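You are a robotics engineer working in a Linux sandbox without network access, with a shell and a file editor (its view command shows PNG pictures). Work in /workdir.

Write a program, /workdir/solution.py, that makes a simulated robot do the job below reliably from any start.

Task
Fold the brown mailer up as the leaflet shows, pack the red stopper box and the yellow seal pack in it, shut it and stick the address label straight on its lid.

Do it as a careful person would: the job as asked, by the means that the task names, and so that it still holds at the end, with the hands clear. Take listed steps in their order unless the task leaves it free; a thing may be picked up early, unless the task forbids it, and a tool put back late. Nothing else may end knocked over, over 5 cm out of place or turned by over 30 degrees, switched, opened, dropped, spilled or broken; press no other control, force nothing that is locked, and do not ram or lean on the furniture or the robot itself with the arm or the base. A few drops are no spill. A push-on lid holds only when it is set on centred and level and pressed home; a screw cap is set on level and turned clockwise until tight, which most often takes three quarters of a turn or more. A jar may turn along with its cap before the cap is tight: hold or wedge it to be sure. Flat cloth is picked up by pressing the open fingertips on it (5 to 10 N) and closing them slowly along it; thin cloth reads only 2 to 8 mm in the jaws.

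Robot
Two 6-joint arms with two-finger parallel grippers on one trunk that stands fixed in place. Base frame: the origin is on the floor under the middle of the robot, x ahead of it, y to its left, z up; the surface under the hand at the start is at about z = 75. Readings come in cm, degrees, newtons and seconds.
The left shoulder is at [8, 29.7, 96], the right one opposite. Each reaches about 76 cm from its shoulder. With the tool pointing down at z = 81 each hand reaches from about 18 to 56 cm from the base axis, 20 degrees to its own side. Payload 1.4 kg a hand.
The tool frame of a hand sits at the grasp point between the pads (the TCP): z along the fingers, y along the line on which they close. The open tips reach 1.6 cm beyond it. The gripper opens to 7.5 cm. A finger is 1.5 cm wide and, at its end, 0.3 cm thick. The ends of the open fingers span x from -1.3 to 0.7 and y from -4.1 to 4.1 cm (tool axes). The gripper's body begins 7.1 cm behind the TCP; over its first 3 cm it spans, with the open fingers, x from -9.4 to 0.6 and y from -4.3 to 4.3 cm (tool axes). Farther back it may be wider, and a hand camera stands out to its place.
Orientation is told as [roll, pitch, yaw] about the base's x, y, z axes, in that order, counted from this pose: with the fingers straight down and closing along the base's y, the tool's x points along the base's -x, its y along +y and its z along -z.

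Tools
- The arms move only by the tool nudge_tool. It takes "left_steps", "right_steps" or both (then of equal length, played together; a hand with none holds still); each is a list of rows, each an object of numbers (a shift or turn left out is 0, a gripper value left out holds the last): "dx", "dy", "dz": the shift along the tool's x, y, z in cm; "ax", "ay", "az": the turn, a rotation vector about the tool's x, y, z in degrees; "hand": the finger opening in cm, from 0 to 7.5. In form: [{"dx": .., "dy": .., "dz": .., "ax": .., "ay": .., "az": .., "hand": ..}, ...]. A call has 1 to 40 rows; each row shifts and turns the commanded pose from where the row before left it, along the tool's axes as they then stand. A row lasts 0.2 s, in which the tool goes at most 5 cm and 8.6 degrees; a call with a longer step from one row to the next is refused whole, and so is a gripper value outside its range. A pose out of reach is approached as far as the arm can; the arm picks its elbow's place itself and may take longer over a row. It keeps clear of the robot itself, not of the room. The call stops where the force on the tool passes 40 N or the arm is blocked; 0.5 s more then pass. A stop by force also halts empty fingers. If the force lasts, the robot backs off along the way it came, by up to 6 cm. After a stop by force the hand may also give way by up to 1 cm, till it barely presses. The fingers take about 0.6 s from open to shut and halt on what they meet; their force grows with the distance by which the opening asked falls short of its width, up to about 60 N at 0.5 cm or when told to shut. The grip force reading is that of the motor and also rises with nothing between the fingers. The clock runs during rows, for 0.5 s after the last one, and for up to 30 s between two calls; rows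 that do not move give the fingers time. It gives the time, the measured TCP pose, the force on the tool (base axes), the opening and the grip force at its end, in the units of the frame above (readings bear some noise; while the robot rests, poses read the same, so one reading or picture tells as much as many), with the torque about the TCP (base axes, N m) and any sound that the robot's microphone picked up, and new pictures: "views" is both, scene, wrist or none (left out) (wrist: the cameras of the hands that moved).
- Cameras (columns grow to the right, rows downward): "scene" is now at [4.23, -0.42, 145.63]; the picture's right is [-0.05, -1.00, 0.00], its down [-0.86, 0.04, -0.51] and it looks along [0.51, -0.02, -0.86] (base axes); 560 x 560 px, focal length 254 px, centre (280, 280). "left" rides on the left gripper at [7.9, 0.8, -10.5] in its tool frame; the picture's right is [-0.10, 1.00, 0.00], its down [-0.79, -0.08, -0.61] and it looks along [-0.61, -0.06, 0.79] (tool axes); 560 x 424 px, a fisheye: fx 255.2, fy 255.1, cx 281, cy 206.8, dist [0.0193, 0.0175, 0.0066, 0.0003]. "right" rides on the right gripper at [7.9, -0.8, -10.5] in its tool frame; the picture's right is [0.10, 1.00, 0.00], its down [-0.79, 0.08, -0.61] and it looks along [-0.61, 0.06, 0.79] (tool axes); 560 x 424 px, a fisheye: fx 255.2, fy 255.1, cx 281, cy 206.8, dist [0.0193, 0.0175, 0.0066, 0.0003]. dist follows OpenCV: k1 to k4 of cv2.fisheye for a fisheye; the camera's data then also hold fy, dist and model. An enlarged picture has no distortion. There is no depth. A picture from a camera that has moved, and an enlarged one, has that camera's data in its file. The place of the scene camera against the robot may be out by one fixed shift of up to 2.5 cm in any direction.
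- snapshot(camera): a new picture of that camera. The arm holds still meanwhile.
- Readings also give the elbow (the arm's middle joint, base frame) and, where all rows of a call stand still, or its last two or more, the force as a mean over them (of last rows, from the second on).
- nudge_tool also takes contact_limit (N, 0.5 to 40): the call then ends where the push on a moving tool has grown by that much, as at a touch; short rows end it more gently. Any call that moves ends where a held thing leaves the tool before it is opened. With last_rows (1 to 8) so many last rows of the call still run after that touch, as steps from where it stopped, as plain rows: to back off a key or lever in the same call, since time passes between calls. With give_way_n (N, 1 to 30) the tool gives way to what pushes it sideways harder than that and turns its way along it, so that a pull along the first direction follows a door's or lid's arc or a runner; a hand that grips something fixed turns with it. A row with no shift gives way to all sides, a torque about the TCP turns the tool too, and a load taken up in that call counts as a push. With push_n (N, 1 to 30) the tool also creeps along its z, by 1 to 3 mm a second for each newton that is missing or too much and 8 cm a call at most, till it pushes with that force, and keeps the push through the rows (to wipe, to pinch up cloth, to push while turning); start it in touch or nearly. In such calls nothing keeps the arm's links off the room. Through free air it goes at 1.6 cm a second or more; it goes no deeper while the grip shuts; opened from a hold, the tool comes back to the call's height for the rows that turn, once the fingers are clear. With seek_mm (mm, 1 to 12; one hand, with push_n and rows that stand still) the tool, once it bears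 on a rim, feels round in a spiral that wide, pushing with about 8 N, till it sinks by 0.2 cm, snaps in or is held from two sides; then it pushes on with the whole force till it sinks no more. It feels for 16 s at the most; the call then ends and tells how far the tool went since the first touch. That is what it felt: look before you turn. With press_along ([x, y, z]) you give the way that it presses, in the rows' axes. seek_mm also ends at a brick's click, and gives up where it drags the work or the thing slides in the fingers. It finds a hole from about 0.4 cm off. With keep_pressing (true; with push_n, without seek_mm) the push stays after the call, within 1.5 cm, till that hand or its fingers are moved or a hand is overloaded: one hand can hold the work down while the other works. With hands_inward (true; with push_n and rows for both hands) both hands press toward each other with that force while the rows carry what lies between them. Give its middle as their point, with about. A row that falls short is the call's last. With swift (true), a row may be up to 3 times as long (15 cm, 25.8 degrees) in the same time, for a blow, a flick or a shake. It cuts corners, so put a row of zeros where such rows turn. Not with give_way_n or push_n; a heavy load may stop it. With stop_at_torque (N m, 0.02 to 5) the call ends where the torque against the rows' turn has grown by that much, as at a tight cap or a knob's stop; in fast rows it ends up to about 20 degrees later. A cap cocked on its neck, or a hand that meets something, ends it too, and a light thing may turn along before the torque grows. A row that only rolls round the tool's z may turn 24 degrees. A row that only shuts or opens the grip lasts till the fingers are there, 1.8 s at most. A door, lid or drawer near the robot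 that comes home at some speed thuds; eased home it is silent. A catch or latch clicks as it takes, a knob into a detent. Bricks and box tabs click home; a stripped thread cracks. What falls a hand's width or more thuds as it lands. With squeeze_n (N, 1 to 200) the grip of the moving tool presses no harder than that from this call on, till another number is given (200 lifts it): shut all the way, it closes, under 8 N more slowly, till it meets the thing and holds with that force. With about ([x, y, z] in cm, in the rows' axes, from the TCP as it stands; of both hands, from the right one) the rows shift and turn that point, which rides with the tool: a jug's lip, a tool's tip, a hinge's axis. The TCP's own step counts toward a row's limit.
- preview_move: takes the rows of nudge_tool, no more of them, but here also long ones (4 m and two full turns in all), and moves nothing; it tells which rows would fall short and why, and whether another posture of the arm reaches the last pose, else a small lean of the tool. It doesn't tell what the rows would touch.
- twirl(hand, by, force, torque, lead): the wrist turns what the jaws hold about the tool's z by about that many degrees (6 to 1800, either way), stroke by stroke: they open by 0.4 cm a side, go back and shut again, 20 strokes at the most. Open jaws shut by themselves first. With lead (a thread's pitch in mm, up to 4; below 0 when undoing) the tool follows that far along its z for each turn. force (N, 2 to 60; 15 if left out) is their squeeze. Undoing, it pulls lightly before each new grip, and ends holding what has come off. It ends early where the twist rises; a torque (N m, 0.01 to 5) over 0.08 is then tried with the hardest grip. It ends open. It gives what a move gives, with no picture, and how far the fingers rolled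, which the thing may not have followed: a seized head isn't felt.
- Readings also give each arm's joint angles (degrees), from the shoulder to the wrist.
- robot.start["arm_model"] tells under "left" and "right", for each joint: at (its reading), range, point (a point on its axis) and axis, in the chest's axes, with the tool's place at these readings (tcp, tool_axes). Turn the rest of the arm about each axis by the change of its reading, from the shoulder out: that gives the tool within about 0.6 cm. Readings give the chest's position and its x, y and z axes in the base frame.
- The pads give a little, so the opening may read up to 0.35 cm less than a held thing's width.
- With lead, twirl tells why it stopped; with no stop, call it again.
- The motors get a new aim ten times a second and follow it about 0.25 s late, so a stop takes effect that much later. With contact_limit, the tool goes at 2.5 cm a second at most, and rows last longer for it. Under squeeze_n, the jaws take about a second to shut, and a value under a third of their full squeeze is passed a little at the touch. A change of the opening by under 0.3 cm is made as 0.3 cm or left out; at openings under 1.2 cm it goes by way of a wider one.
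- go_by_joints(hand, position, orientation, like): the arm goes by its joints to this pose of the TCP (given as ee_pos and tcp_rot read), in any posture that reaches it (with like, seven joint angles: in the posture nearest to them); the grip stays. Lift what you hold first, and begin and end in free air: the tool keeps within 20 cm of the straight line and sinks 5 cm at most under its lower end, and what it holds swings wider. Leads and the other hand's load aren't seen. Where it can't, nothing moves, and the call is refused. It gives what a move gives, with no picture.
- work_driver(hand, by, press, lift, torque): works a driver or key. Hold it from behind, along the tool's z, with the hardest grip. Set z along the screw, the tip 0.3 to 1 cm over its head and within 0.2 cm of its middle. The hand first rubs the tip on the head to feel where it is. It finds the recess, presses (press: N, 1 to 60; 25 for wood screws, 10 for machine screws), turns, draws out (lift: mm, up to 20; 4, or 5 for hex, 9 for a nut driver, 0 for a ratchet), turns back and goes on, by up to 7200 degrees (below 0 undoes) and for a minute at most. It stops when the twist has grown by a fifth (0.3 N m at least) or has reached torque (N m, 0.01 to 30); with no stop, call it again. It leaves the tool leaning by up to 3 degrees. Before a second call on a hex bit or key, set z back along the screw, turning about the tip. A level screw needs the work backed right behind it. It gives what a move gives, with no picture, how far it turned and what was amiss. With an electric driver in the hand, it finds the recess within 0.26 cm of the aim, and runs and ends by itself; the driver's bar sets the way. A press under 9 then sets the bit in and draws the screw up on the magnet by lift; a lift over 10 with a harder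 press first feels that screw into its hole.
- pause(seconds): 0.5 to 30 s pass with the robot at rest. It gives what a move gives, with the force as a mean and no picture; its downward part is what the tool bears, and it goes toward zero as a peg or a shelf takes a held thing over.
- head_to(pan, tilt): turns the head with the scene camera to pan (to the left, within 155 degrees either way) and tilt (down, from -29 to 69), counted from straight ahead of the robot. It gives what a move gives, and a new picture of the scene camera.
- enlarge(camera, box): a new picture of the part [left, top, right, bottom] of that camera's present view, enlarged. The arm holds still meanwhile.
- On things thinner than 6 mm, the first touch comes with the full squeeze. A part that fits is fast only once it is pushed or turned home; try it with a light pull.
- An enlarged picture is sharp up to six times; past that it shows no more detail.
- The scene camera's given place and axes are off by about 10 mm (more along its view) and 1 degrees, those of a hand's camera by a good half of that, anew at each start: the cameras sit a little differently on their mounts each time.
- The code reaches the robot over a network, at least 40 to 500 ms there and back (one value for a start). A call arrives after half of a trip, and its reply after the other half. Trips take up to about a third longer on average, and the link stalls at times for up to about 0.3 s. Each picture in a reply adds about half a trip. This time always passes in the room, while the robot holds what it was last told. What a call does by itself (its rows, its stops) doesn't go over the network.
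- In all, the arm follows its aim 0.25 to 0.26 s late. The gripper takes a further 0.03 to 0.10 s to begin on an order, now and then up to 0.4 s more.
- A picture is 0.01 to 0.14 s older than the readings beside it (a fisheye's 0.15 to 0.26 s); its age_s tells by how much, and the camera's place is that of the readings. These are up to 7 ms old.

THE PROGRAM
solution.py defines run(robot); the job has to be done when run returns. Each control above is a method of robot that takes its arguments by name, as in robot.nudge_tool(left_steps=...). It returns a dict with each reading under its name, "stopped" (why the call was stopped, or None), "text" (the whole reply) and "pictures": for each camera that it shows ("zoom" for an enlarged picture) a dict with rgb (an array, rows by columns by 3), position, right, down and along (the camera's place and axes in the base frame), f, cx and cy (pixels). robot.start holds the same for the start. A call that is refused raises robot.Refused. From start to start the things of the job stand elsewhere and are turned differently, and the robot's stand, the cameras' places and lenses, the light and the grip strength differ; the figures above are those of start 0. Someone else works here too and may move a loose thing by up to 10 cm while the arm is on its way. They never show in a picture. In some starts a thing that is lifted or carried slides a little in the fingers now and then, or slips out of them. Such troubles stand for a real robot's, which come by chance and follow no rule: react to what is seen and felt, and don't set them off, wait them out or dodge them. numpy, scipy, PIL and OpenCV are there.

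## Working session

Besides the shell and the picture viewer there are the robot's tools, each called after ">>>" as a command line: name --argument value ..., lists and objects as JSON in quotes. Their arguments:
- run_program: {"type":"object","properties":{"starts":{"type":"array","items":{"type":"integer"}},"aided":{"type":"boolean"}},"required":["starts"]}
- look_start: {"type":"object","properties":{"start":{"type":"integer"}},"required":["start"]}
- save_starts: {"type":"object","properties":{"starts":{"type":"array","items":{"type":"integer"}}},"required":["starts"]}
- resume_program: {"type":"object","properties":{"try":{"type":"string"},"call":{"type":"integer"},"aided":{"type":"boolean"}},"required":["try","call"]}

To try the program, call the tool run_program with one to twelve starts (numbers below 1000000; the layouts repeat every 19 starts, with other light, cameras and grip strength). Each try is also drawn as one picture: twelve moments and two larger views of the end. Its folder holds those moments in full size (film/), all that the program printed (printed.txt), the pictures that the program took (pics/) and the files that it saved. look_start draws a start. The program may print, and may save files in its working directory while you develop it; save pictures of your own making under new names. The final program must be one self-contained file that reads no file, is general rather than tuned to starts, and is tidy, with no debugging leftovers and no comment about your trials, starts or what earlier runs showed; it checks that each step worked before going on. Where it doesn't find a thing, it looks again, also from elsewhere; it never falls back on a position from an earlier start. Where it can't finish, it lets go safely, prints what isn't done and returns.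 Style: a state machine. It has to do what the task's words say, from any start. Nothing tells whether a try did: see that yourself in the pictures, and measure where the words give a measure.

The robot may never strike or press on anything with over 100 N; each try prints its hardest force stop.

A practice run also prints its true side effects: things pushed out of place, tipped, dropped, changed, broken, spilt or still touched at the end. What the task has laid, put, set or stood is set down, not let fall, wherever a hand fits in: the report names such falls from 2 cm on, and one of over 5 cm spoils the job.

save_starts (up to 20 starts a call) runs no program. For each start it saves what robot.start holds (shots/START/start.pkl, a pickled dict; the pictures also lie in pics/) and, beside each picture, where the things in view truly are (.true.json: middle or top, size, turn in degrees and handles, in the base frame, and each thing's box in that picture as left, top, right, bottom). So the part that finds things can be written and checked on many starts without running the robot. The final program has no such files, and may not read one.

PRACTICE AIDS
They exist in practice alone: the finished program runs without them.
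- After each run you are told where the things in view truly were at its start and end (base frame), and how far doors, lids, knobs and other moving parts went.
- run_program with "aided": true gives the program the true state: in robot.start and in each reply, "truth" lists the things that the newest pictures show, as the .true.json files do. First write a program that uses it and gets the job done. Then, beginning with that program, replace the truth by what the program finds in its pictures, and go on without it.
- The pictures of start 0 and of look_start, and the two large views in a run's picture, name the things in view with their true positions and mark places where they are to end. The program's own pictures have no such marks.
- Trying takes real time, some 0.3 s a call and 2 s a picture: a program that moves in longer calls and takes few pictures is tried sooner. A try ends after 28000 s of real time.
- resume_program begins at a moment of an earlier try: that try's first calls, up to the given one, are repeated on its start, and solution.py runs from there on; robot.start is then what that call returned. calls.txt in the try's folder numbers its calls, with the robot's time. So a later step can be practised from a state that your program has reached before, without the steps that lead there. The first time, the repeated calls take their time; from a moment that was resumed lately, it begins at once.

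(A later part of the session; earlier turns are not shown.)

```bash
cd /workdir/dev; cat fin/e_eyes.py
```

```text
GAZES = ((0, 62), (22, 56), (-22, 56), (0, 48))
UNFIXED = (np.eye(3), np.zeros(3))
Sighting = namedtuple("Sighting", "axes turn shift ray")


def disc(radius):
    return cv2.getStructuringElement(cv2.MORPH_ELLIPSE, (2 * int(radius + 0.5) + 1,) * 2)


def ground(low, high, cell, height=0.0):
    """A grid of points over the table."""
    ticks = [np.arange(a, b, cell) for a, b in zip(low, high)]
    return np.stack(np.meshgrid(*ticks, [TABLE + height], indexing="ij"), -1)[:, :, 0]


def outside_of(outline, pixels):
    """How far each pixel lies outside the convex hull of the outline's points."""
    hull = outline[cv2.convexHull(outline.astype(np.float32), returnPoints=False)[:, 0]]
    normals = (np.roll(hull, -1, 0) - hull) @ vec((0, -1), (1, 0))
    normals /= np.linalg.norm(normals, axis=1, keepdims=True) + 1e-9
    return (pixels @ normals.T - (hull * normals).sum(1)).max(1)


def overlay(view, mask, points, corners_at, guesses):
    """Move a convex thing, from the best of the guesses, till it covers what the mask shows at the points.

    Gives its parameters and the share of overlap.
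    """
    pixels, shown = view.project(points), view.sample(mask.astype(np.float32), points[None])[0]

    def cover(x, blur):
        return expit(-outside_of(view.project(corners_at(x)), pixels) / view.scale(points[0]) / blur)

    x = min(guesses, key=lambda guess: np.abs(cover(guess, 0.3) - shown).sum())
    for blur in (0.3, 0.08):
        x = least_squares(lambda x: cover(x, blur) - shown, x, max_nfev=15, x_scale="jac").x
    covered = cover(x, 0.02)
    return x, np.minimum(covered, shown).sum() / max(np.maximum(covered, shown).sum(), 1)


def fingertip_error(view, pose):
    """How far from its expected place a hand's camera shows the tip of the shut fingers."""
    corner, across = pose.p + pose.R @ LOW_CORNER, pose.R[:, 1]
    out = unit(np.cross(across, corner - view.position))
    out *= np.sign(out @ pose.R[:, 2])
    a, b = np.meshgrid(np.arange(-2.5, 1.5, 0.04), np.arange(-1.6, 1.61, 0.04), indexing="ij")
    shifts = a[..., None] * out + b[..., None] * across
    light = view.sample(view.light, corner + shifts)
    parts, _ = ndimage.label(light < np.percentile(light, (8, 70)).mean())
    finger = parts == np.bincount(parts[0][parts[0] > 0], minlength=1).argmax()
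    top = np.flatnonzero(finger.any(1))[-4:]
    error = shifts[top][finger[top]].mean(0) + 0.06 * out
    return error if np.linalg.norm(error) < 1.3 else np.zeros(3)


def colour_of(view, name):
    """How much each pixel has the item's colour, from 0 to 1."""
    red, yellow = np.moveaxis(view.hues, 2, 0)
    if name.startswith("red"):
        return np.clip((red - 1.2 * np.abs(yellow) - 0.03) / 0.25, 0, 1)
    return np.clip((yellow - 1.6 * np.abs(red) - 0.03) / 0.25, 0, 1)


def in_sight(view, grid, mailer):
    """Where neither the robot nor the mailer hides a grid of points."""
    points = grid.reshape(-1, 3)
    return (view.shows(points) & (mailer.first_hit(view.position, points)[1] < 0)).reshape(grid.shape[:2])


class Patch:
    """The piece of a picture round a spot where an item may be.

    Glare can turn an item's top white, so it is known by its outline and by the colour of its sides.
    """
    CELL, HALF = 0.1, 14

    def __init__(self, view, name, centre, mailer):
        grid = ground(centre[:2] - self.HALF, centre[:2] + self.HALF - self.CELL / 2, self.CELL, 3)
        self.centre, self.eye, self.corner = vec(*centre[:2], 0), view.position, grid[0, 0]
        self.logs, self.colour = view.sample(view.logs, grid), view.sample(colour_of(view, name), grid)
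        seen = ndimage.binary_erosion(in_sight(view, grid[2::5, 2::5], mailer), border_value=1)
        self.seen = np.kron(seen, np.ones((5, 5), np.float32))
        light = self.logs.mean(2)
        bright = np.clip((light - min(np.median(light) + 0.1, 5.3)) / 0.15, 0, 1) * (view.sample(view.brown, grid) < 0.7)
        self.top = cv2.morphologyEx(np.maximum(self.colour, bright), cv2.MORPH_CLOSE, disc(5))

    def cells(self, points):
        rays = points - self.eye
        spots = self.eye[:2] + rays[..., :2] * (self.corner[2] - self.eye[2]) / rays[..., 2:]
        return tuple(np.clip((spots - self.corner[:2]) / self.CELL + 0.5, 0, len(self.seen) - 1).astype(int).T)

    def mean(self, values, cells, weights):
        """The mean of what is seen, where that is at least half."""
        weights = np.broadcast_to(weights, values.T.shape)
        seen = self.seen[cells].T * weights
        return (values.T * seen).sum(1) / np.maximum(seen.sum(1), 0.5 * weights.sum(1) + 1e-6)

    def share(self, image, points, weights=1.0):
        cells = self.cells(points)
        return self.mean(image[cells], cells, weights)

    def edge(self, points, across, weights):
        inner, outer = self.cells(points - across), self.cells(points + across)
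        change = np.abs(self.logs[inner] - self.logs[outer]).max(2)
        return self.mean(change / (change + 0.08), outer, weights)

    def likeness(self, size, spots, yaw, width):
        """How much the picture looks like a block with that yaw at each of the spots."""
        outline = np.c_[rectangle(-size[0] / 2, size[0] / 2, -size[1] / 2, size[1] / 2), np.zeros(4)] @ turn(EZ, yaw).T
        sides = [(np.linspace(a, b, int(np.linalg.norm(b - a) / 0.8) + 2)[1:-1], unit(np.cross(b - a, EZ)))
                 for a, b in zip(outline, np.roll(outline, -1, 0))]
        out = np.vstack([np.broadcast_to(normal, points.shape) for points, normal in sides])
        foot, up = np.vstack([points for points, _ in sides]) + spots[:, None] + EZ * TABLE, EZ * size[2]
        facing = np.maximum(((self.eye - foot) * out).sum(2), 0)
        rim, inset = foot + (facing == 0)[..., None] * up, foot + up - (0.2 + width) * out
        edges = self.edge(np.hstack([rim, foot + up]), width * np.vstack([out, out]),
                          np.hstack([np.ones_like(facing), 0.4 * (facing > 0)]))
        coloured = np.maximum(self.share(self.colour, foot + up / 2, facing), self.share(self.colour, inset))
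        return (edges * np.minimum(0.3 + coloured, 1) + 0.5 * (self.share(self.top, inset) - 1)
                - 0.3 * self.share(self.colour, rim + (0.3 + width) * out))

    def fit(self, sizes, widths=(0.4, 0.25, 0.25, 0.15)):
        """The item of one of these sizes that suits the picture best, and how well it does."""
        fits = []
        for i, size in enumerate(sizes):
            place, steps, turns = self.centre, np.arange(-4.8, 5, 0.6), np.arange(-90, 90, 10)
            for width in (0.4, *widths):
                spots = vec(*place[:2], 0) + [(a, b, 0) for a in steps for b in steps]
                worths = np.array([self.likeness(size, spots, place[2] + angle, width) for angle in turns])
                worths -= 0.005 * np.linalg.norm(spots - self.centre, axis=1)
                j, k = np.unravel_index(worths.argmax(), worths.shape)
                place = vec(*spots[k, :2], place[2] + turns[j])
                steps, turns = np.linspace(-1.5, 1.5, 7) * width, np.linspace(-25, 25, 9) * width
            fits.append((Item(place, size), worths.max() - 0.1 * i))
        return max(fits, key=lambda fit: fit[1])


def lying(name):
    """An item's sizes when it lies flat and when it stands on its long side."""
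    length, width, thickness = SIZES[name]
    return (length, width, thickness), (length, thickness, width)


class Eyes:
    """The cameras, and how to find the things of the job in their pictures."""

    def __init__(self, arms):
        self.arms, self.fix, self.tint, self.overview = arms, UNFIXED, None, None
        self.gaze = GAZES[0]

    def view(self, picture):
        return View(picture, self.fix, self.arms.cover(), self.tint)

    def wide(self, gaze=None):
        pan, tilt = gaze or self.gaze
        picture = self.arms.call("head_to", pan=pan, tilt=tilt)["pictures"]["scene"]
        if self.tint is None:
            self.tint = View(picture, self.fix).tint
        self.overview = self.view(picture)
        return self.overview

    def search(self, finder, *arguments):
        """Try a finder on a new wide picture and, if need be, with the head turned elsewhere."""
        for gaze in dict.fromkeys((self.gaze, *GAZES)):
            self.wide(gaze)
            found = finder(*arguments)
            if found is not None:
                break
        if gaze != self.gaze:
            self.wide()
        return found

    def close(self, point, size):
        """An enlarged picture, size cm wide, round a point."""
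        half = min(round(size / 2 * self.overview.scale(point)), 279)
        left, top = (int(x) for x in np.clip(self.overview.project(point) - half, 0, 559 - 2 * half))
        reply = self.arms.call("enlarge", camera="scene", box=[left, top, left + 2 * half, top + 2 * half])
        return self.view(reply["pictures"]["zoom"])

    def correct(self, T, start, end):
        """Put the camera right, so that what it showed at start it shows at end, turned by T."""
        R, shift = self.fix
        self.fix = T @ R, T @ (shift - start) + end
        self.overview = View(self.overview.picture, self.fix, self.overview.arms, self.tint)

    def find_blank(self):
        """The flat blank. Its size and flatness also tell the camera's height and tilt."""
        worth, shape = locate(self.overview, Shape(vec(38, 2, TABLE), np.eye(3), {}), 20, range(-180, 180, 5))
        if worth < 0.25:
            return None
        view = self.close(shape.origin + 8 * shape.M[:, 0], 68)
        shape = refine(view, shape, (3, 3, 2, 1, 1, 4), {}, (1.0, 0.6, 0.4, 0.25, 0.15, 0.1))[0]
        note("blank", worth, share_met(view, shape), shape.origin, rotvec(shape.M))
        if share_met(view, shape) < 0.3:
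            return None
        T = from_rotvec(np.degrees(np.cross(shape.M[:, 2], EZ)))
        origin = (view.position + T @ (shape.origin - view.position)) * vec(1, 1, 0) + EZ * TABLE
        self.correct(T, shape.origin, origin)
        return Shape(origin, turn(EZ, heading(T @ shape.M[:, 0])), {})

    def sight(self, hand, blank):
        """What a hand's camera tells over the flat blank: how the hand is truly turned and shifted."""
        pose = self.arms.reading(hand)
        view = View(self.arms.call("snapshot", camera=hand)["pictures"][hand], UNFIXED, self.arms.cover())
        shapes = [blank, locate(view, blank, 6, range(-9, 10, 3))[1]]
        shapes = [refine(view, s, (2, 2, 1, 4, 4, 4), {}, (1.5, 1.2, 1, 0.8, 0.6, 0.4, 0.25))[0] for s in shapes]
        shapes = [refine(view, s, (2, 2, 2, 4, 4, 4), {}, (0.25, 0.15, 0.1, 0.1))[0] for s in shapes]
        shape = max(shapes, key=lambda s: agreement(view, s))
        T = blank.M @ shape.M.T
        tcp = T @ (pose.p + fingertip_error(view, pose) - shape.origin) + blank.origin
        note("sight", hand, share_met(view, shape), rotvec(T), tcp - pose.p, fingertip_error(view, pose))
        if share_met(view, shape) < 0.35 or np.linalg.norm(rotvec(T)) > 12:
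            return None
        return Sighting(joint_axes(hand, pose), rotvec(T), tcp - pose.p, unit(pose.p + pose.R @ LOW_CORNER - view.position))

    def calibrate(self, sightings):
        """Put the hands' readings and the scene camera right, so that they agree. Gives the shift of the scene."""
        shifts = {}
        for hand, seen in sightings.items():
            # The motors tell the height well, so an error in height is the camera's, along its view.
            rows = np.vstack([np.c_[EX, EY, one.ray] for one in seen])
            shifts[hand] = np.linalg.lstsq(rows, np.concatenate([one.shift for one in seen]), rcond=None)[0] * (1, 1, 0)
        common = np.mean(list(shifts.values()), 0)
        for hand, seen in sightings.items():
            rows = np.vstack([one.axes.T for one in seen] + [np.eye(6) / 6])
            turns = np.concatenate([one.turn for one in seen] + [np.zeros(6)])
            self.arms.skew[hand] = np.linalg.lstsq(rows, turns, rcond=None)[0]
            self.arms.offset[hand] = (shifts[hand] - common) / 2
            note("calibrated", hand, self.arms.skew[hand], self.arms.offset[hand], common, rows @ self.arms.skew[hand] - turns)
        self.correct(np.eye(3), common, np.zeros(3))
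        return -common

    def item_near(self, name, mailer, centre):
        for _ in range(2):
            item, worth = Patch(self.close(vec(*centre[:2], TABLE), 26), name, centre, mailer).fit(lying(name))
            note("item", name, item.place, item.size[2], worth)
            if worth < 0.4 or np.abs(item.place[:2] - centre[:2]).max() < 4:
                break
            centre = item.place
        return item if worth > 0.6 else None

    def find_item(self, name, mailer):
        """An item, on the table or in the mailer."""
        view, grid = self.overview, ground((15, -50), (90, 60), 0.5, 1)
        colour = view.sample(colour_of(view, name), grid) * in_sight(view, grid, mailer)
        blobs = ndimage.gaussian_filter(colour, 3) - 1.5 * ndimage.gaussian_filter(colour, 12)
        peaks = (blobs == ndimage.maximum_filter(blobs, 17)) & (blobs > 0.01)
        fits = [Patch(view, name, spot, mailer).fit(lying(name)[:1], ()) for spot in grid[peaks][np.argsort(-blobs[peaks])[:5]]]
        for guess, worth in sorted(fits, key=lambda fit: -fit[1])[:3]:
            item = worth > 0.25 and self.item_near(name, mailer, guess.place)
            if item:
                return item
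        return None

    def paper_at(self, view, points, corners_at, guesses):
        """Fit the label to the white paper that the picture shows at the points."""
        points = points[view.shows(points)]
        if len(points) < 500:
            return guesses[0], 0
        paper = np.percentile(view.sample(view.light, points[None]), 95)
        mask = ndimage.binary_fill_holes((view.light > paper - 0.3) & (view.brown < 0.6)).astype(np.uint8)
        mask = cv2.morphologyEx(mask, cv2.MORPH_CLOSE, disc(0.5 * view.scale(points[0])))
        return overlay(view, ndimage.binary_fill_holes(mask), points, corners_at, guesses)

    def find_label(self):
        """The label's place on its feeder; its heading runs from its free end to the feeder."""
        grid = ground((22, -62), (78, 20), 0.5, FEEDER[2])
        light, best = self.overview.sample(self.overview.light, grid), (0, None)
        cells = ground((-11, -11), (11.1, 11.1), 0.5) - EZ * TABLE
        for yaw in range(-80, 81, 10):
            along, across, _ = np.moveaxis(cells @ turn(EZ, yaw), 2, 0)
            paper = (np.abs(along) < LABEL[0] / 2) & (np.abs(across) < LABEL[1] / 2)
            feeder = (np.abs(along - 2) < 7) & (np.abs(across) < 5.5) & ~paper
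            template = paper / paper.sum() - feeder / feeder.sum()
            score = cv2.matchTemplate(light, template.astype(np.float32), cv2.TM_CCORR)
            if score.max() > best[0]:
                best = score.max(), vec(*grid[22:, 22:][np.unravel_index(score.argmax(), score.shape)][:2], yaw)
        worth, place = best
        if worth < 0.5:
            return None
        view = self.close(put(EZ * FEEDER[2], place), 24)
        points = put(ground((-6.5, -5), (6.5, 5), 0.15, FEEDER[2] - TABLE).reshape(-1, 3), place)
        place, overlap = self.paper_at(view, points, lambda x: put(corners(LABEL, FEEDER[2]), x), [place])
        note("label", worth, place, overlap)
        return place if overlap > 0.8 else None

    def label_at(self, middle, M):
        """How a label expected at middle with axes M lies in its plane (shift and turn), and how well that fits."""
        points = (ground((-6, -4.5), (6, 4.5), 0.15).reshape(-1, 3) - EZ * TABLE) @ M.T + middle
        return self.paper_at(self.close(middle, 20), points,
                             lambda x: (put(corners(LABEL), x) - EZ * TABLE) @ M.T + middle, [np.zeros(3)])

    def map_room(self, blank, items, label):
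        """The table's outline, and points on all that stands on it and is not to be moved."""
        view, cell = self.overview, 0.5
        grid = ground((17.5, -70), (88, 65), cell)
        pixels = view.project(grid.reshape(-1, 3))

        def round_about(points, margin):
            near = outside_of(view.project(points), pixels) < margin * view.scale(points[0])
            return near.reshape(grid.shape[:2])

        logs = view.sample(view.logs, grid)
        steep = sum(ndimage.gaussian_gradient_magnitude(logs[..., i], 0.8) for i in range(3)) > 0.13
        red, yellow = np.moveaxis(view.sample(cv2.GaussianBlur(view.hues, (0, 0), 1.5), grid), 2, 0)
        gray = (np.abs(red + yellow) < 0.33) & (np.abs(red - yellow) < 0.11)
        loose = ndimage.binary_dilation((blank.first_hit(view.position, grid.reshape(-1, 3))[0] >= 0)
                                        .reshape(gray.shape), disc(4))
        parts, _ = ndimage.label(ndimage.binary_opening(gray & ~steep, disc(2)))
        feeder = vec(*put(vec(4.15, 0, 0), label)[:2], label[2])
        beside = ndimage.binary_dilation(loose, disc(3))

        def parts_at(seeds):
            return np.isin(parts, np.flatnonzero(np.bincount(parts[seeds & (parts > 0)], minlength=1) > 20))

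        table = parts_at(beside & (grid[..., 0] > blank.origin[0]))
        (front, right, _), (back, left, _) = np.percentile(grid[table], (0.2, 99.8), axis=0) + vec((-1,), (1,))
        beside |= round_about(put(corners(FEEDER), feeder), 5) & (grid[..., 0] < feeder[0])
        table |= parts_at(beside & (grid[..., 0] > front + 2))
        right = min(right, grid[table][:, 1].min())
        for item in items:
            loose |= round_about(put(corners(item.size), item.place), 3)
        unknown = ~(table | loose | round_about(put(corners(FEEDER), feeder), 2.5))
        unknown &= view.shows(grid.reshape(-1, 3)).reshape(table.shape) & (grid[..., 0] > front + 3)
        unknown = ndimage.binary_opening(unknown & (grid[..., 1] < left - 3) & (grid[..., 0] < back), disc(5))
        rim = unknown & ~ndimage.binary_erosion(unknown, disc(1)) & (np.indices(unknown.shape).sum(0) % 2 == 0)
        low = ndimage.binary_dilation(red > 0.6, disc(14))
        fixed = [block_points(feeder, feeder[2], FEEDER), put(corners(LABEL, FEEDER[2]), label)]
        fixed += [grid[rim & (~low | (z < 4))] + EZ * z for z in np.arange(0, 26, 1.75)]
        return Room(self.arms, rectangle(front, back, right, left), np.vstack(fixed))
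```

```bash
cd /workdir/dev; cat fin/f_moves.py
```

```text
# A stroke is a speed (cm a row) and the poses that a hand passes at that speed.
CREASE = 1.6
EAR = 8.5
HINGE = vec(6.25, 0, 7.2)
LID, TUCK = 12.0, 6.56
SEATS = {"yellow seal pack": -3.3, "red stopper box": 3.1}
POSTURES = (((38, 8, 10), (0, 30, 15)), ((33, 12, 10), (-60, 0, 0)), ((40, 10, 12), (90, 25, 0)),
            ((36, 10, 10), (0, 0, 22)), ((30, 4, 12), (0, 20, 0)))


def poses_of(strokes):
    return [pose for _, way in strokes for pose in way]


def arc(radius, angle, behind=0.0):
    """A point on a panel raised by angle, or that far behind its face: how far along the table, and how high."""
    a = np.radians(angle)
    return vec(radius * np.cos(a) + behind * np.sin(a), radius * np.sin(a) - behind * np.cos(a))


def hold_down(side, spot, lean, force):
    """The shut fingertips press on the flat card."""
    above, near, on = (side.tip((*spot, z), lean) for z in (9, 1.5, CARD))
    return [(3, [above, near]), (0.6, [on, side.tip((*spot, CARD), lean, force=(0, 0, -force))])]


def peg_shove(hand, pair, start, goal):
    """One of two fingertips that stand in notches of the flat blank and take it along over the table."""
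    mine, other = pair if hand == "left" else pair[::-1]

    def peg(place, out=0.0, height=0.0, squeeze=0.0, down=0.0, toward=None):
        spot = peg_spot(mine, place, out)
        force = squeeze * unit(peg_spot(other, place, out) - spot) - down * EZ
        if toward is not None:
            force += 2.2 * unit(peg_spot(mine, toward) - spot + 1e-6)
        return pushing(hand, peg_pose(hand, spot + EZ * height), force, spot + EZ * height)

    places = between(start, goal)
    return [(2, [peg(start, 2.5, 5), peg(start, 2.5, 1.3)]),
            (0.6, [peg(start, 2.5, down=5), peg(start, squeeze=3.5, down=5)]),
            (1.2, [peg(b, squeeze=1, down=5.5, toward=2 * b - a) for a, b in zip(places, places[1:])]),
            (1.5, [peg(goal, 1, down=1), peg(goal, 1.5, 2), peg(goal, 1.5, 7)])]


def ear_hold(side, lean):
    return hold_down(side, (EAR, 5.5), (0, 15, lean), 15)


def ear_lift(side, lean, drag=5.0):
    """The outer fingertip comes along the table against a back ear's edge and drags it up."""
    def finger(w, z, out=7, force=None):
        return side.tip((EAR, w, z), (0, out, lean), 7.5, 1, force)

    rising = [finger(*arc(5.6, a) + (9.48, 0.3), 7 - 0.6 * a, (0, *arc(-drag, a, -1))) for a in range(7, 43, 7)]
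    return [(3, [finger(16.4, 9), finger(16.4, 1.3)]),
            (0.5, [finger(16.4, 0, force=(0, 0, -3)), finger(15.1, 0, force=(0, -drag, -3))]),
            (0.6, rising),
            (3, [finger(15.2, 5, -15), finger(17, 6), side.tip((EAR, 17.3, 4), (0, 35, lean))])]


def ear_fold(side, lean):
    """The shut fingertips go under a lifted back ear and lay it over flat, so that it springs back upright."""
    def tip(w, z, out=35, force=None):
        return side.tip((EAR, w, z), (0, out, lean), force=force)

    over = [tip(*arc(4.2, a, 0.3) + (9.48, 0.12), 35 - max(0, a - 110) / 2, (0, *arc(0, a, -1.5)))
            for a in range(20, 171, 15)]
    return [(3, [tip(17.3, 4), tip(16.6, 1.2)]),
            (1, [tip(16, 0.3), tip(13.7, 0.4), *over, *[tip(5.5, 0.8, 5, (0, 0, -3))] * 3]),
            (1.5, [tip(6, 3, 5), tip(9, 5, 10), tip(11, 9, 10)])]


def ear_grip(side, lean=25, wall=0):
    """The hand round an upright back ear, with the back wall at that angle."""
    u, z = arc(4.2, wall, -4.0)
    return Pose(side.at(6.15 + u, 9.48, z + 0.12), side.tool(0, 0, lean), 0)


def wall_grip(side):
    """The hand round a finished side wall."""
    return side.tip((0, 9.5, 3), (0, 0, 32))


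def from_above(pose):
    return [opened(shifted(pose, 6 * EZ), 4), opened(pose, 4)]


def nose_up(side, pose):
    """Where a hand that holds a back ear has lifted the front wall off the table."""
    return swung(pose, side.at(13, 0, 0), turn(side.M @ EY, 12))


def wall_finger(side, u, z, force=None):
    return side.tip((u, 2, z), (90, 0, 45, 20), 7.5, -1, force)


def wall_scoop(side):
    return [(3, [wall_finger(side, -15, 7)]),
            (1, [wall_finger(side, u, z) for u, z in ((-13.5, 1.1), (-11, 1.1), (-9.1, 1.6))])]


def base_hold(side):
    return hold_down(side, (3, 2.5), (25, 20, 8), 20)


def wall_fold(side, start, again=False):
    """The near finger lays the front wall over from start, presses it and lets it spring back."""
    def at(radius, angle, behind, force):
        (u, z), (fu, fz) = arc(radius, angle, behind), arc(0, angle, -force)
        return wall_finger(side, -6.15 - u, z + 0.12, (-fu, 0, fz))

    over = [at(5.5, a, 0.3 + 1.2 * max(0, 1 - a / 75), CREASE * 19 / 5.5) for a in range(30, 136, 15) if a > start - 8]
    away = [wall_finger(side, u, z) for u, z in ((-1.5, 3), (-5, 5.5), (-8, 8))]
    return [(1, [at(5.5, start, 2.5, 0)] + over if start > 35 else over),
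            (0.6, [at(6, 162, 0.3, 25)] * 26 if again else [at(6, 160, 0.3, 20)] * 12),
            (1.5, away + [side.tip((-8, 10, 13), (90, 20, 10), 7.5, -1)])]


def front_ear_fold(side, start):
    """The fingers gather a front ear from start, lay it against the front wall and bring it back square."""
    def pinch(angle, opening=0, radius=3.7, ahead=0, z=3.8):
        pose = side.tip((ahead - 6.15, 9.48 + radius, z), (-90, 0, 0), opening)
        return swung(pose, side.at(-6.15, 9.48, 0), turn(EZ, -side.sign * angle))

    gather = ((6, 2.8, -1.4), (4.5, 3, -1), (3, 3.3, -0.5), (1.5, 3.6, 0), (0, 3.7, 0), (0, 3.7, 0))
    back = [pinch(angle) for angle in (145, 125, 105, 77, 88)]
    return [(3, [pinch(start, 7.5, 2.7, -1.8, 10), pinch(start, 7.5, 2.7, -1.8)]),
            (1, [pinch(start, *step) for step in gather]),
            (1, [pinch(angle) for angle in np.linspace(start, 161, 11)] + [pinch(161)] * 3),
            (1.5, back + [pinch(88, 3), pinch(88, 3, z=9)])]


def back_wall_at(side, grip, start, angle, down=6.0, slide=0.0):
    """The hand that took a back ear with the wall at start, once it has the wall at angle and the base held down."""
    hinge = side.at(6.15 + slide, 9.48, 0.12)
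    pose = swung(shifted(grip, side.along(slide, 0, 0)), hinge, turn(side.M @ -EY, angle - start))
    lever = CREASE * 19 * min(1, angle / 14) / down
    return pushing(side.hand, pose, side.along(1.5 * (slide > 0), 0, -down), hinge - side.along(lever, 0, 0))


def leaned(side, pose, angle):
    """Where a hand that holds the mailer has lifted its other side by angle."""
    return swung(pose, side.at(0, 9.8, 0), turn(side.M @ EX, -side.sign * angle))


def side_scoop(side):
    above, down, under = (side.tip((-0.5, w, z), (0, 40, 15)) for w, z in ((27, 8), (26, 2.5), (22.4, 3)))
    return [(3, [above]), (1.5, [down, under])]


def side_roll(side):
    """The inner finger raises a side flap and turns it over the ears while the outer one keeps the wall upright."""
    rising = ((19.7, 7.4, 42, 2, 0.7, 0.7), (15.8, 10.5, 45, 5, 1.3, 0), (12, 11.3, 45, 6.7, 1.5, -0.5),
              (8.7, 11, 45, 6.7, 1.7, -1))
    way = [side.tip((-0.5, w, z), (0, out, 32), opening, -1, (0, -inward, up)) for w, z, out, opening, inward, up in rising]
    way += [side.tip((-0.5, 10, z), (0, out, 32), opening, 1, (0, -4, -2))
            for z, out, opening in ((5.2, 45, 6.7), (5, 27, 6.1), (4.4, 8, 5.4))]
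    return [(1, way)]


def side_clinch(side):
    """The fingers slide down both faces of the rolled wall and shut on it, low down."""
    down = [side.tip((u, 10, z), (0, 0, back), opening, 1, (0, -2, -3))
            for u, z, back, opening in ((-0.5, 3, 32, 4.8), (1.5, 1.7, 38, 4.6))]
    closing = [side.tip((1.5, 10, 1.9), (0, 0, 38), opening, 1) for opening in (3.5, 2.5, 1.5)]
    return [(0.8, down), (0.5, closing + [side.tip((1.5, 9.5, 1.9), (0, 0, 38))])]


def palm(side, force, opening=0, z=1.2):
    """The gripper's body presses on the top of a side wall."""
    pose = side.tip((1.5, 9.5, z), (0, 0, 38), opening)
    return pushing(side.hand, pose, -force * EZ, pose.p + pose.R @ vec(0.6, 0, -7.1))


def packing_way(grasp, place, v):
    """Poses that bring an item from the left of the open box over its wall, past the lid's wing, to above its seat."""
    return [setting(grasp, vec(*put(vec(u, across, 0), place)[:2], place[2]), height)
            for u, across, height in ((-1.5, 24, 10.7), (-2.6, 20, 10.7), (-2.6, v, 10.7), (0.4, v, 9.2))]


def slant(angle):
    """The direction that leans from the upright toward the robot by angle, in the mailer's axes."""
    return vec(-np.sin(np.radians(angle)), 0, np.cos(np.radians(angle)))


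def wing_grip(side, wing, lid, opening=0, down=0.0, askew=0):
    """The hand round a wing that is folded by wing, with the lid lowered by lid."""
    pose = swung(side.tip((6.25, 12.7, 15), (90, 27, 0), opening), side.at(6.25, 11.7, 0), turn(EZ, side.sign * askew))
    pose = swung(pose, side.at(6.25, 8.7, 0), turn(EZ, side.sign * wing))
    pose = swung(pose, side.at(*HINGE), turn(side.M @ EY, -lid))
    if not down:
        return pose
    return pushing(side.hand, pose, -down * EZ, side.at(6.25 - min(1, lid / 14) * CREASE * 8.7 / down, 8.7, 7.2))


def wing_fold(side, wing, lid):
    """A hand takes its wing, folds it in and lowers the lid with it."""
    around = wing_grip(side, wing, lid, 7, askew=20)
    gather = [wing_grip(side, wing + 20 * share, lid, opening, askew=20 - 20 * share)
              for share, opening in ((0, 5), (0.3, 3), (0.6, 1.5), (1, 0), (1, 0))]
    return [(3, [backed(around, 6), around]),
            (3, gather),
            (1.2, [wing_grip(side, angle, 0, down=1.5) for angle in np.linspace(wing + 20, 95, 7)]),
            (1.0, [wing_grip(side, 95, angle, down=2.5) for angle in np.linspace(0, 49, 6)])]


LID_TOUCH = vec(0.4, 0, 1.6)


def on_lid(side, lid, force=0.0, gap=0.0):
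    """The shut fingertips on the lid's outer face, pushing it down."""
    point = side.at(*HINGE + 8.5 * slant(lid) + (0.15 + gap) * slant(lid - 90) + 2 * EY)
    R = side.tool(0, 40, 0)
    push = force * (slant(lid + 90) - 0.35 * min(1, (90 - lid) / 30) * slant(lid))
    return pushing(side.hand, Pose(point - R @ LID_TOUCH, R, 0), side.along(*push), point)


def bracing(side, push=None, back=0.0, up=0.0):
    """The side of the shut fingers lies behind and on the lid's hinge, against what the other hand pushes."""
    point, R = side.at(6.4 + back, 2, 7.3 + up), side.tool(30, 45, 3)
    pose = Pose(point - R @ vec(0.6, -0.7 * side.sign, -1.4), R, 0)
    return pose if push is None else pushing(side.hand, pose, side.along(-push, 0, -5), point)


def brace(side):
    return [(1.5, [bracing(side, None, 1, 5), bracing(side, None, 1.5, 0.5)]), (0.6, [bracing(side), bracing(side, 1.5)])]


def on_tuck(lid, tuck, along, gap=0.0):
    """A point on the tuck flap, or that far off its outer face, in the mailer's axes."""
    return HINGE + LID * slant(lid) + along * slant(lid + tuck) - gap * slant(lid + tuck + 90)


def tuck_start(side, lid, tuck):
    """The fingers take the tuck flap from the side and give its crease a first bend."""
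    def pinch(lid, tuck, opening=0, force=0.0):
        along, out = side.along(*slant(lid + tuck)), side.along(0, 1, 0)
        R = axes(-0.26 * out - 0.97 * along, 0.97 * out - 0.26 * along)
        p = side.at(*on_tuck(lid, tuck, 5.2) + 3 * EY)
        return pushing(side.hand, Pose(p, R, opening), side.along(*-force * slant(135)), p)

    bend = [pinch(lid + (45 - lid) * x, tuck + (36 - tuck) * x, force=1.5 * min(1, 2 * x)) for x in np.linspace(0, 1, 5)]
    return [(3, [backed(pinch(lid, tuck, 4), 6), pinch(lid, tuck, 4)]),
            (3, [pinch(lid, tuck)] * 4),
            (0.6, bend),
            (1.5, [pinch(45, 18), pinch(45, 18, 2), backed(pinch(45, 18, 2), 6)])]


def tuck_fold(side, lid, tuck):
    """The slanted edge of the shut fingers folds the tuck flap by its free edge, and so leaves the lid where it is."""
    def blade(lid, tuck, gap=0.0, lid_moment=0, share=0):
        lean = max(0, lid + tuck - 118)
        point = side.at(*on_tuck(lid, tuck, TUCK) + gap * slant(45 + lean) + EY)
        R = side.tool(0, 20, lean)
        across, a = 26 * share / TUCK, np.radians(max(tuck, 1))
        inward = np.clip((across * (TUCK + LID * np.cos(a)) - lid_moment) / (LID * np.sin(a)), 0, 14)
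        force = across * slant(lid + tuck + 90) - inward * slant(lid + tuck)
        return pushing(side.hand, Pose(point - R @ vec(-2.6, 0, -0.4), R, 0), side.along(*force), point)

    steps = ((47, 22, 12, 0.35), (48, 32, 15, 0.8), (49, 42, 15, 1), (48, 55, 12, 1), (46, 70, 10, 1), (45, 85, 5, 1),
             (44, 100, 5, 1), (44, 103, 5, 1), (44, 103, 5, 1))
    return [(3, [blade(lid, tuck, 3), blade(lid, tuck, 0.5)]),
            (0.6, [blade(a, t, 0, moment, share) for a, t, moment, share in steps if t > tuck]),
            (1.5, [blade(45, 80), blade(45, 60), blade(45, 45), blade(45, 45, 2)])]


TUCKED, TUCK_PUSH = 118, 5.35


def near_finger(side, point, lean, opening, force=(0, 0, 0), finger=-1):
    return side.tip(point - 1.5 * EY, (90, 0, lean, 25), opening, finger, force)


def tuck_spot(lid, tuck=TUCKED, gap=0.0):
    return on_tuck(lid, tuck, 4.3, 0.15 + gap)


def tuck_under(side, lid, tuck, goal):
    """The near finger pushes the tuck flap under the lid, which it brings to goal."""
    way = []
    for x in np.linspace(0, 1, 6):
        bent = tuck + (TUCKED - tuck) * x
        force = TUCK_PUSH * x * slant(goal + bent + 90) - 2 * np.sqrt(np.sin(3.14 * x)) * slant(goal + bent)
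        way.append(near_finger(side, tuck_spot(lid + (goal - lid) * x, bent), 18 + 14 * x, 5.6, force))
    return [(3, [near_finger(side, tuck_spot(lid, tuck, gap), 18, 5.6) for gap in (4, 1)]), (0.6, way)]


def lid_home(side, start):
    """The far finger presses the lid down from start."""
    def far(lid, radius, lean, opening, force):
        point = HINGE + radius * slant(lid) + 0.15 * slant(lid - 90)
        return near_finger(side, point, lean, opening, force * slant(lid + 90) * (0.5, 1, 1), 1)

    return [(0.5, [far(start + 1, 8, 30, 5, 6), far(start + 2, 8, 18, 6, 6), far(start + 4, 8.3, 10, 7.5, 6)]),
            (0.6, [far(80, 8.6, 8, 7.5, 7), far(90, 9, 5, 7.5, 8)] + [far(90, 9, 5, 7.5, 15)] * 5)]


Held = namedtuple("Held", "axes tip")


def label_pinch(label, azimuth, pitch):
    """The hand round the label's free end, and how it then has the label: its axes in the tool's, and the fingertips."""
    M = turn(EZ, label[2])
    ahead = turn(EZ, azimuth) @ M[:, 0]
    level = axes(ahead, np.cross(EZ, ahead))
    R, tip = turn(level[:, 0], pitch) @ level, vec(-2.95, -azimuth / 25, 0)
    return Pose(put(tip + EZ * FEEDER[2], label) - R @ TIP, R, 0), Held(level.T @ M, tip)


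def label_take(label, pinch):
    ahead, along = unit(pinch.R[:, 2] * (1, 1, 0)), turn(EZ, label[2]) @ EX
    return [(3, [opened(shifted(pinch, -distance * ahead), 4.5) for distance in (4.5, 3)]),
            (1, [opened(pinch, 4.5)]),
            (0.5, [shifted(pinch, 2 * EZ - along)]),
            (1, [shifted(pinch, 6 * EZ - along)])]


def label_over(place, held, pitch, share, lift, opening=0):
    """The hand that has the label over the lid, far end down by pitch, with that share of its length drawn out."""
    length = LABEL[0] / 2 - held.tip[0]
    tip = put(vec(LABEL[0] / 2 - share * length, held.tip[1] - 1.75, 7.5 + lift * length), place)
    R = turn(EZ, place[2]) @ turn(EY, pitch) @ held.axes.T
    return Pose(tip - R @ TIP, R, opening)


def label_shown(place, held):
    """Where the scene camera has the label in view, with the lid behind it."""
    return label_over(place, held, 22, 1.1, 0.8)


def label_lay(place, held):
    """The label's far end meets the lid first, and the rest is rolled onto it."""
    def at(share, lift, opening=0):
        return label_over(place, held, 35, share, lift, opening)

    return [(1.5, [at(0.82, 0.85)]),
            (0.5, [at(0.82, 0.57), at(0.93, 0.35), at(0.986, 0.14)]),
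            (0.5, [at(0.986, 0.18, 1.3)] * 3 + [at(1.39, 0.18, 1.3)]),
            (3, [at(1.53, 1.1, 1.3)])]


def dab(side, u, v, force=6):
    """The shut fingertips press on a spot of the shut lid."""
    near, on = (side.tip((u, v, z), (70, 35, 5)) for z in (8.75, 7.5))
    return [near, on, side.tip((u, v, 7.5), (70, 35, 5), force=(0, 0, -force))]


def sides(place):
    return Side.of("left", place), Side.of("right", place)


def back_ear_needs(hand, lean, place):
    side, other = Side.of(hand, place), Side.of(OTHER[hand], place)
    return [Need(hand, poses_of(ear_lift(side, lean) + ear_fold(side, lean)), poses_of(ear_hold(other, lean))),
            Need(hand, from_above(ear_grip(side)))]


def both_ears_needs(place):
    return [need for hand in SIDE for need in back_ear_needs(hand, 4, place)]


def front_wall_needs(place):
    left, right = sides(place)
    return [Need("right", poses_of(wall_fold(right, 22)), poses_of(base_hold(left))),
            Need("right", poses_of(wall_scoop(right)), [ear_grip(left), nose_up(left, ear_grip(left))]),
            Need("right", from_above(ear_grip(right)))]


def front_ears_needs(place):
    left, right = sides(place)
    grip = ear_grip(left, -2)
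    return [Need("left", poses_of(front_ear_fold(left, 10))[::3], [ear_grip(right)]),
            Need("right", poses_of(front_ear_fold(right, 10))[::3], from_above(grip)),
            Need("right", from_above(ear_grip(right, 5, 37)), [back_wall_at(left, grip, 0, 38)])]


def side_needs(hand, grip, tilt, place):
    side, other = Side.of(hand, place), Side.of(OTHER[hand], place)
    return [Need(hand, poses_of(side_scoop(side)), [leaned(other, grip, tilt)]),
            Need(hand, poses_of(side_roll(side) + side_clinch(side)) + [palm(side, 14)], [grip])]


def left_side_needs(place):
    right = Side.of("right", place)
    return side_needs("left", back_wall_at(right, ear_grip(right, 5, 37), 37, 88, 4), 15, place)


def right_side_needs(place):
    return side_needs("right", wall_grip(Side.of("left", place)), 20, place)


def lid_needs(place):
    left, right = sides(place)
    closing = tuck_start(right, 45, 0) + tuck_fold(right, 45, 12) + tuck_under(right, 44, 50, 44) + lid_home(right, 67)
    return [Need("left", poses_of(wing_fold(left, 0, 0))[::2] + [on_lid(left, lid, 4) for lid in (47, 66)]),
            Need("right", poses_of(wing_fold(right, 0, 0))[::2]),
            Need("right", poses_of(closing)[::3], poses_of(brace(left))),
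            Need("left", [pose for v in SEATS.values() for pose in packing_way(PACKING[0], place, v)[1:]]),
            Need("right", poses_of(label_lay(place, label_pinch(place, 35, 20)[1])), dab(left, 2, -0.5))]
```

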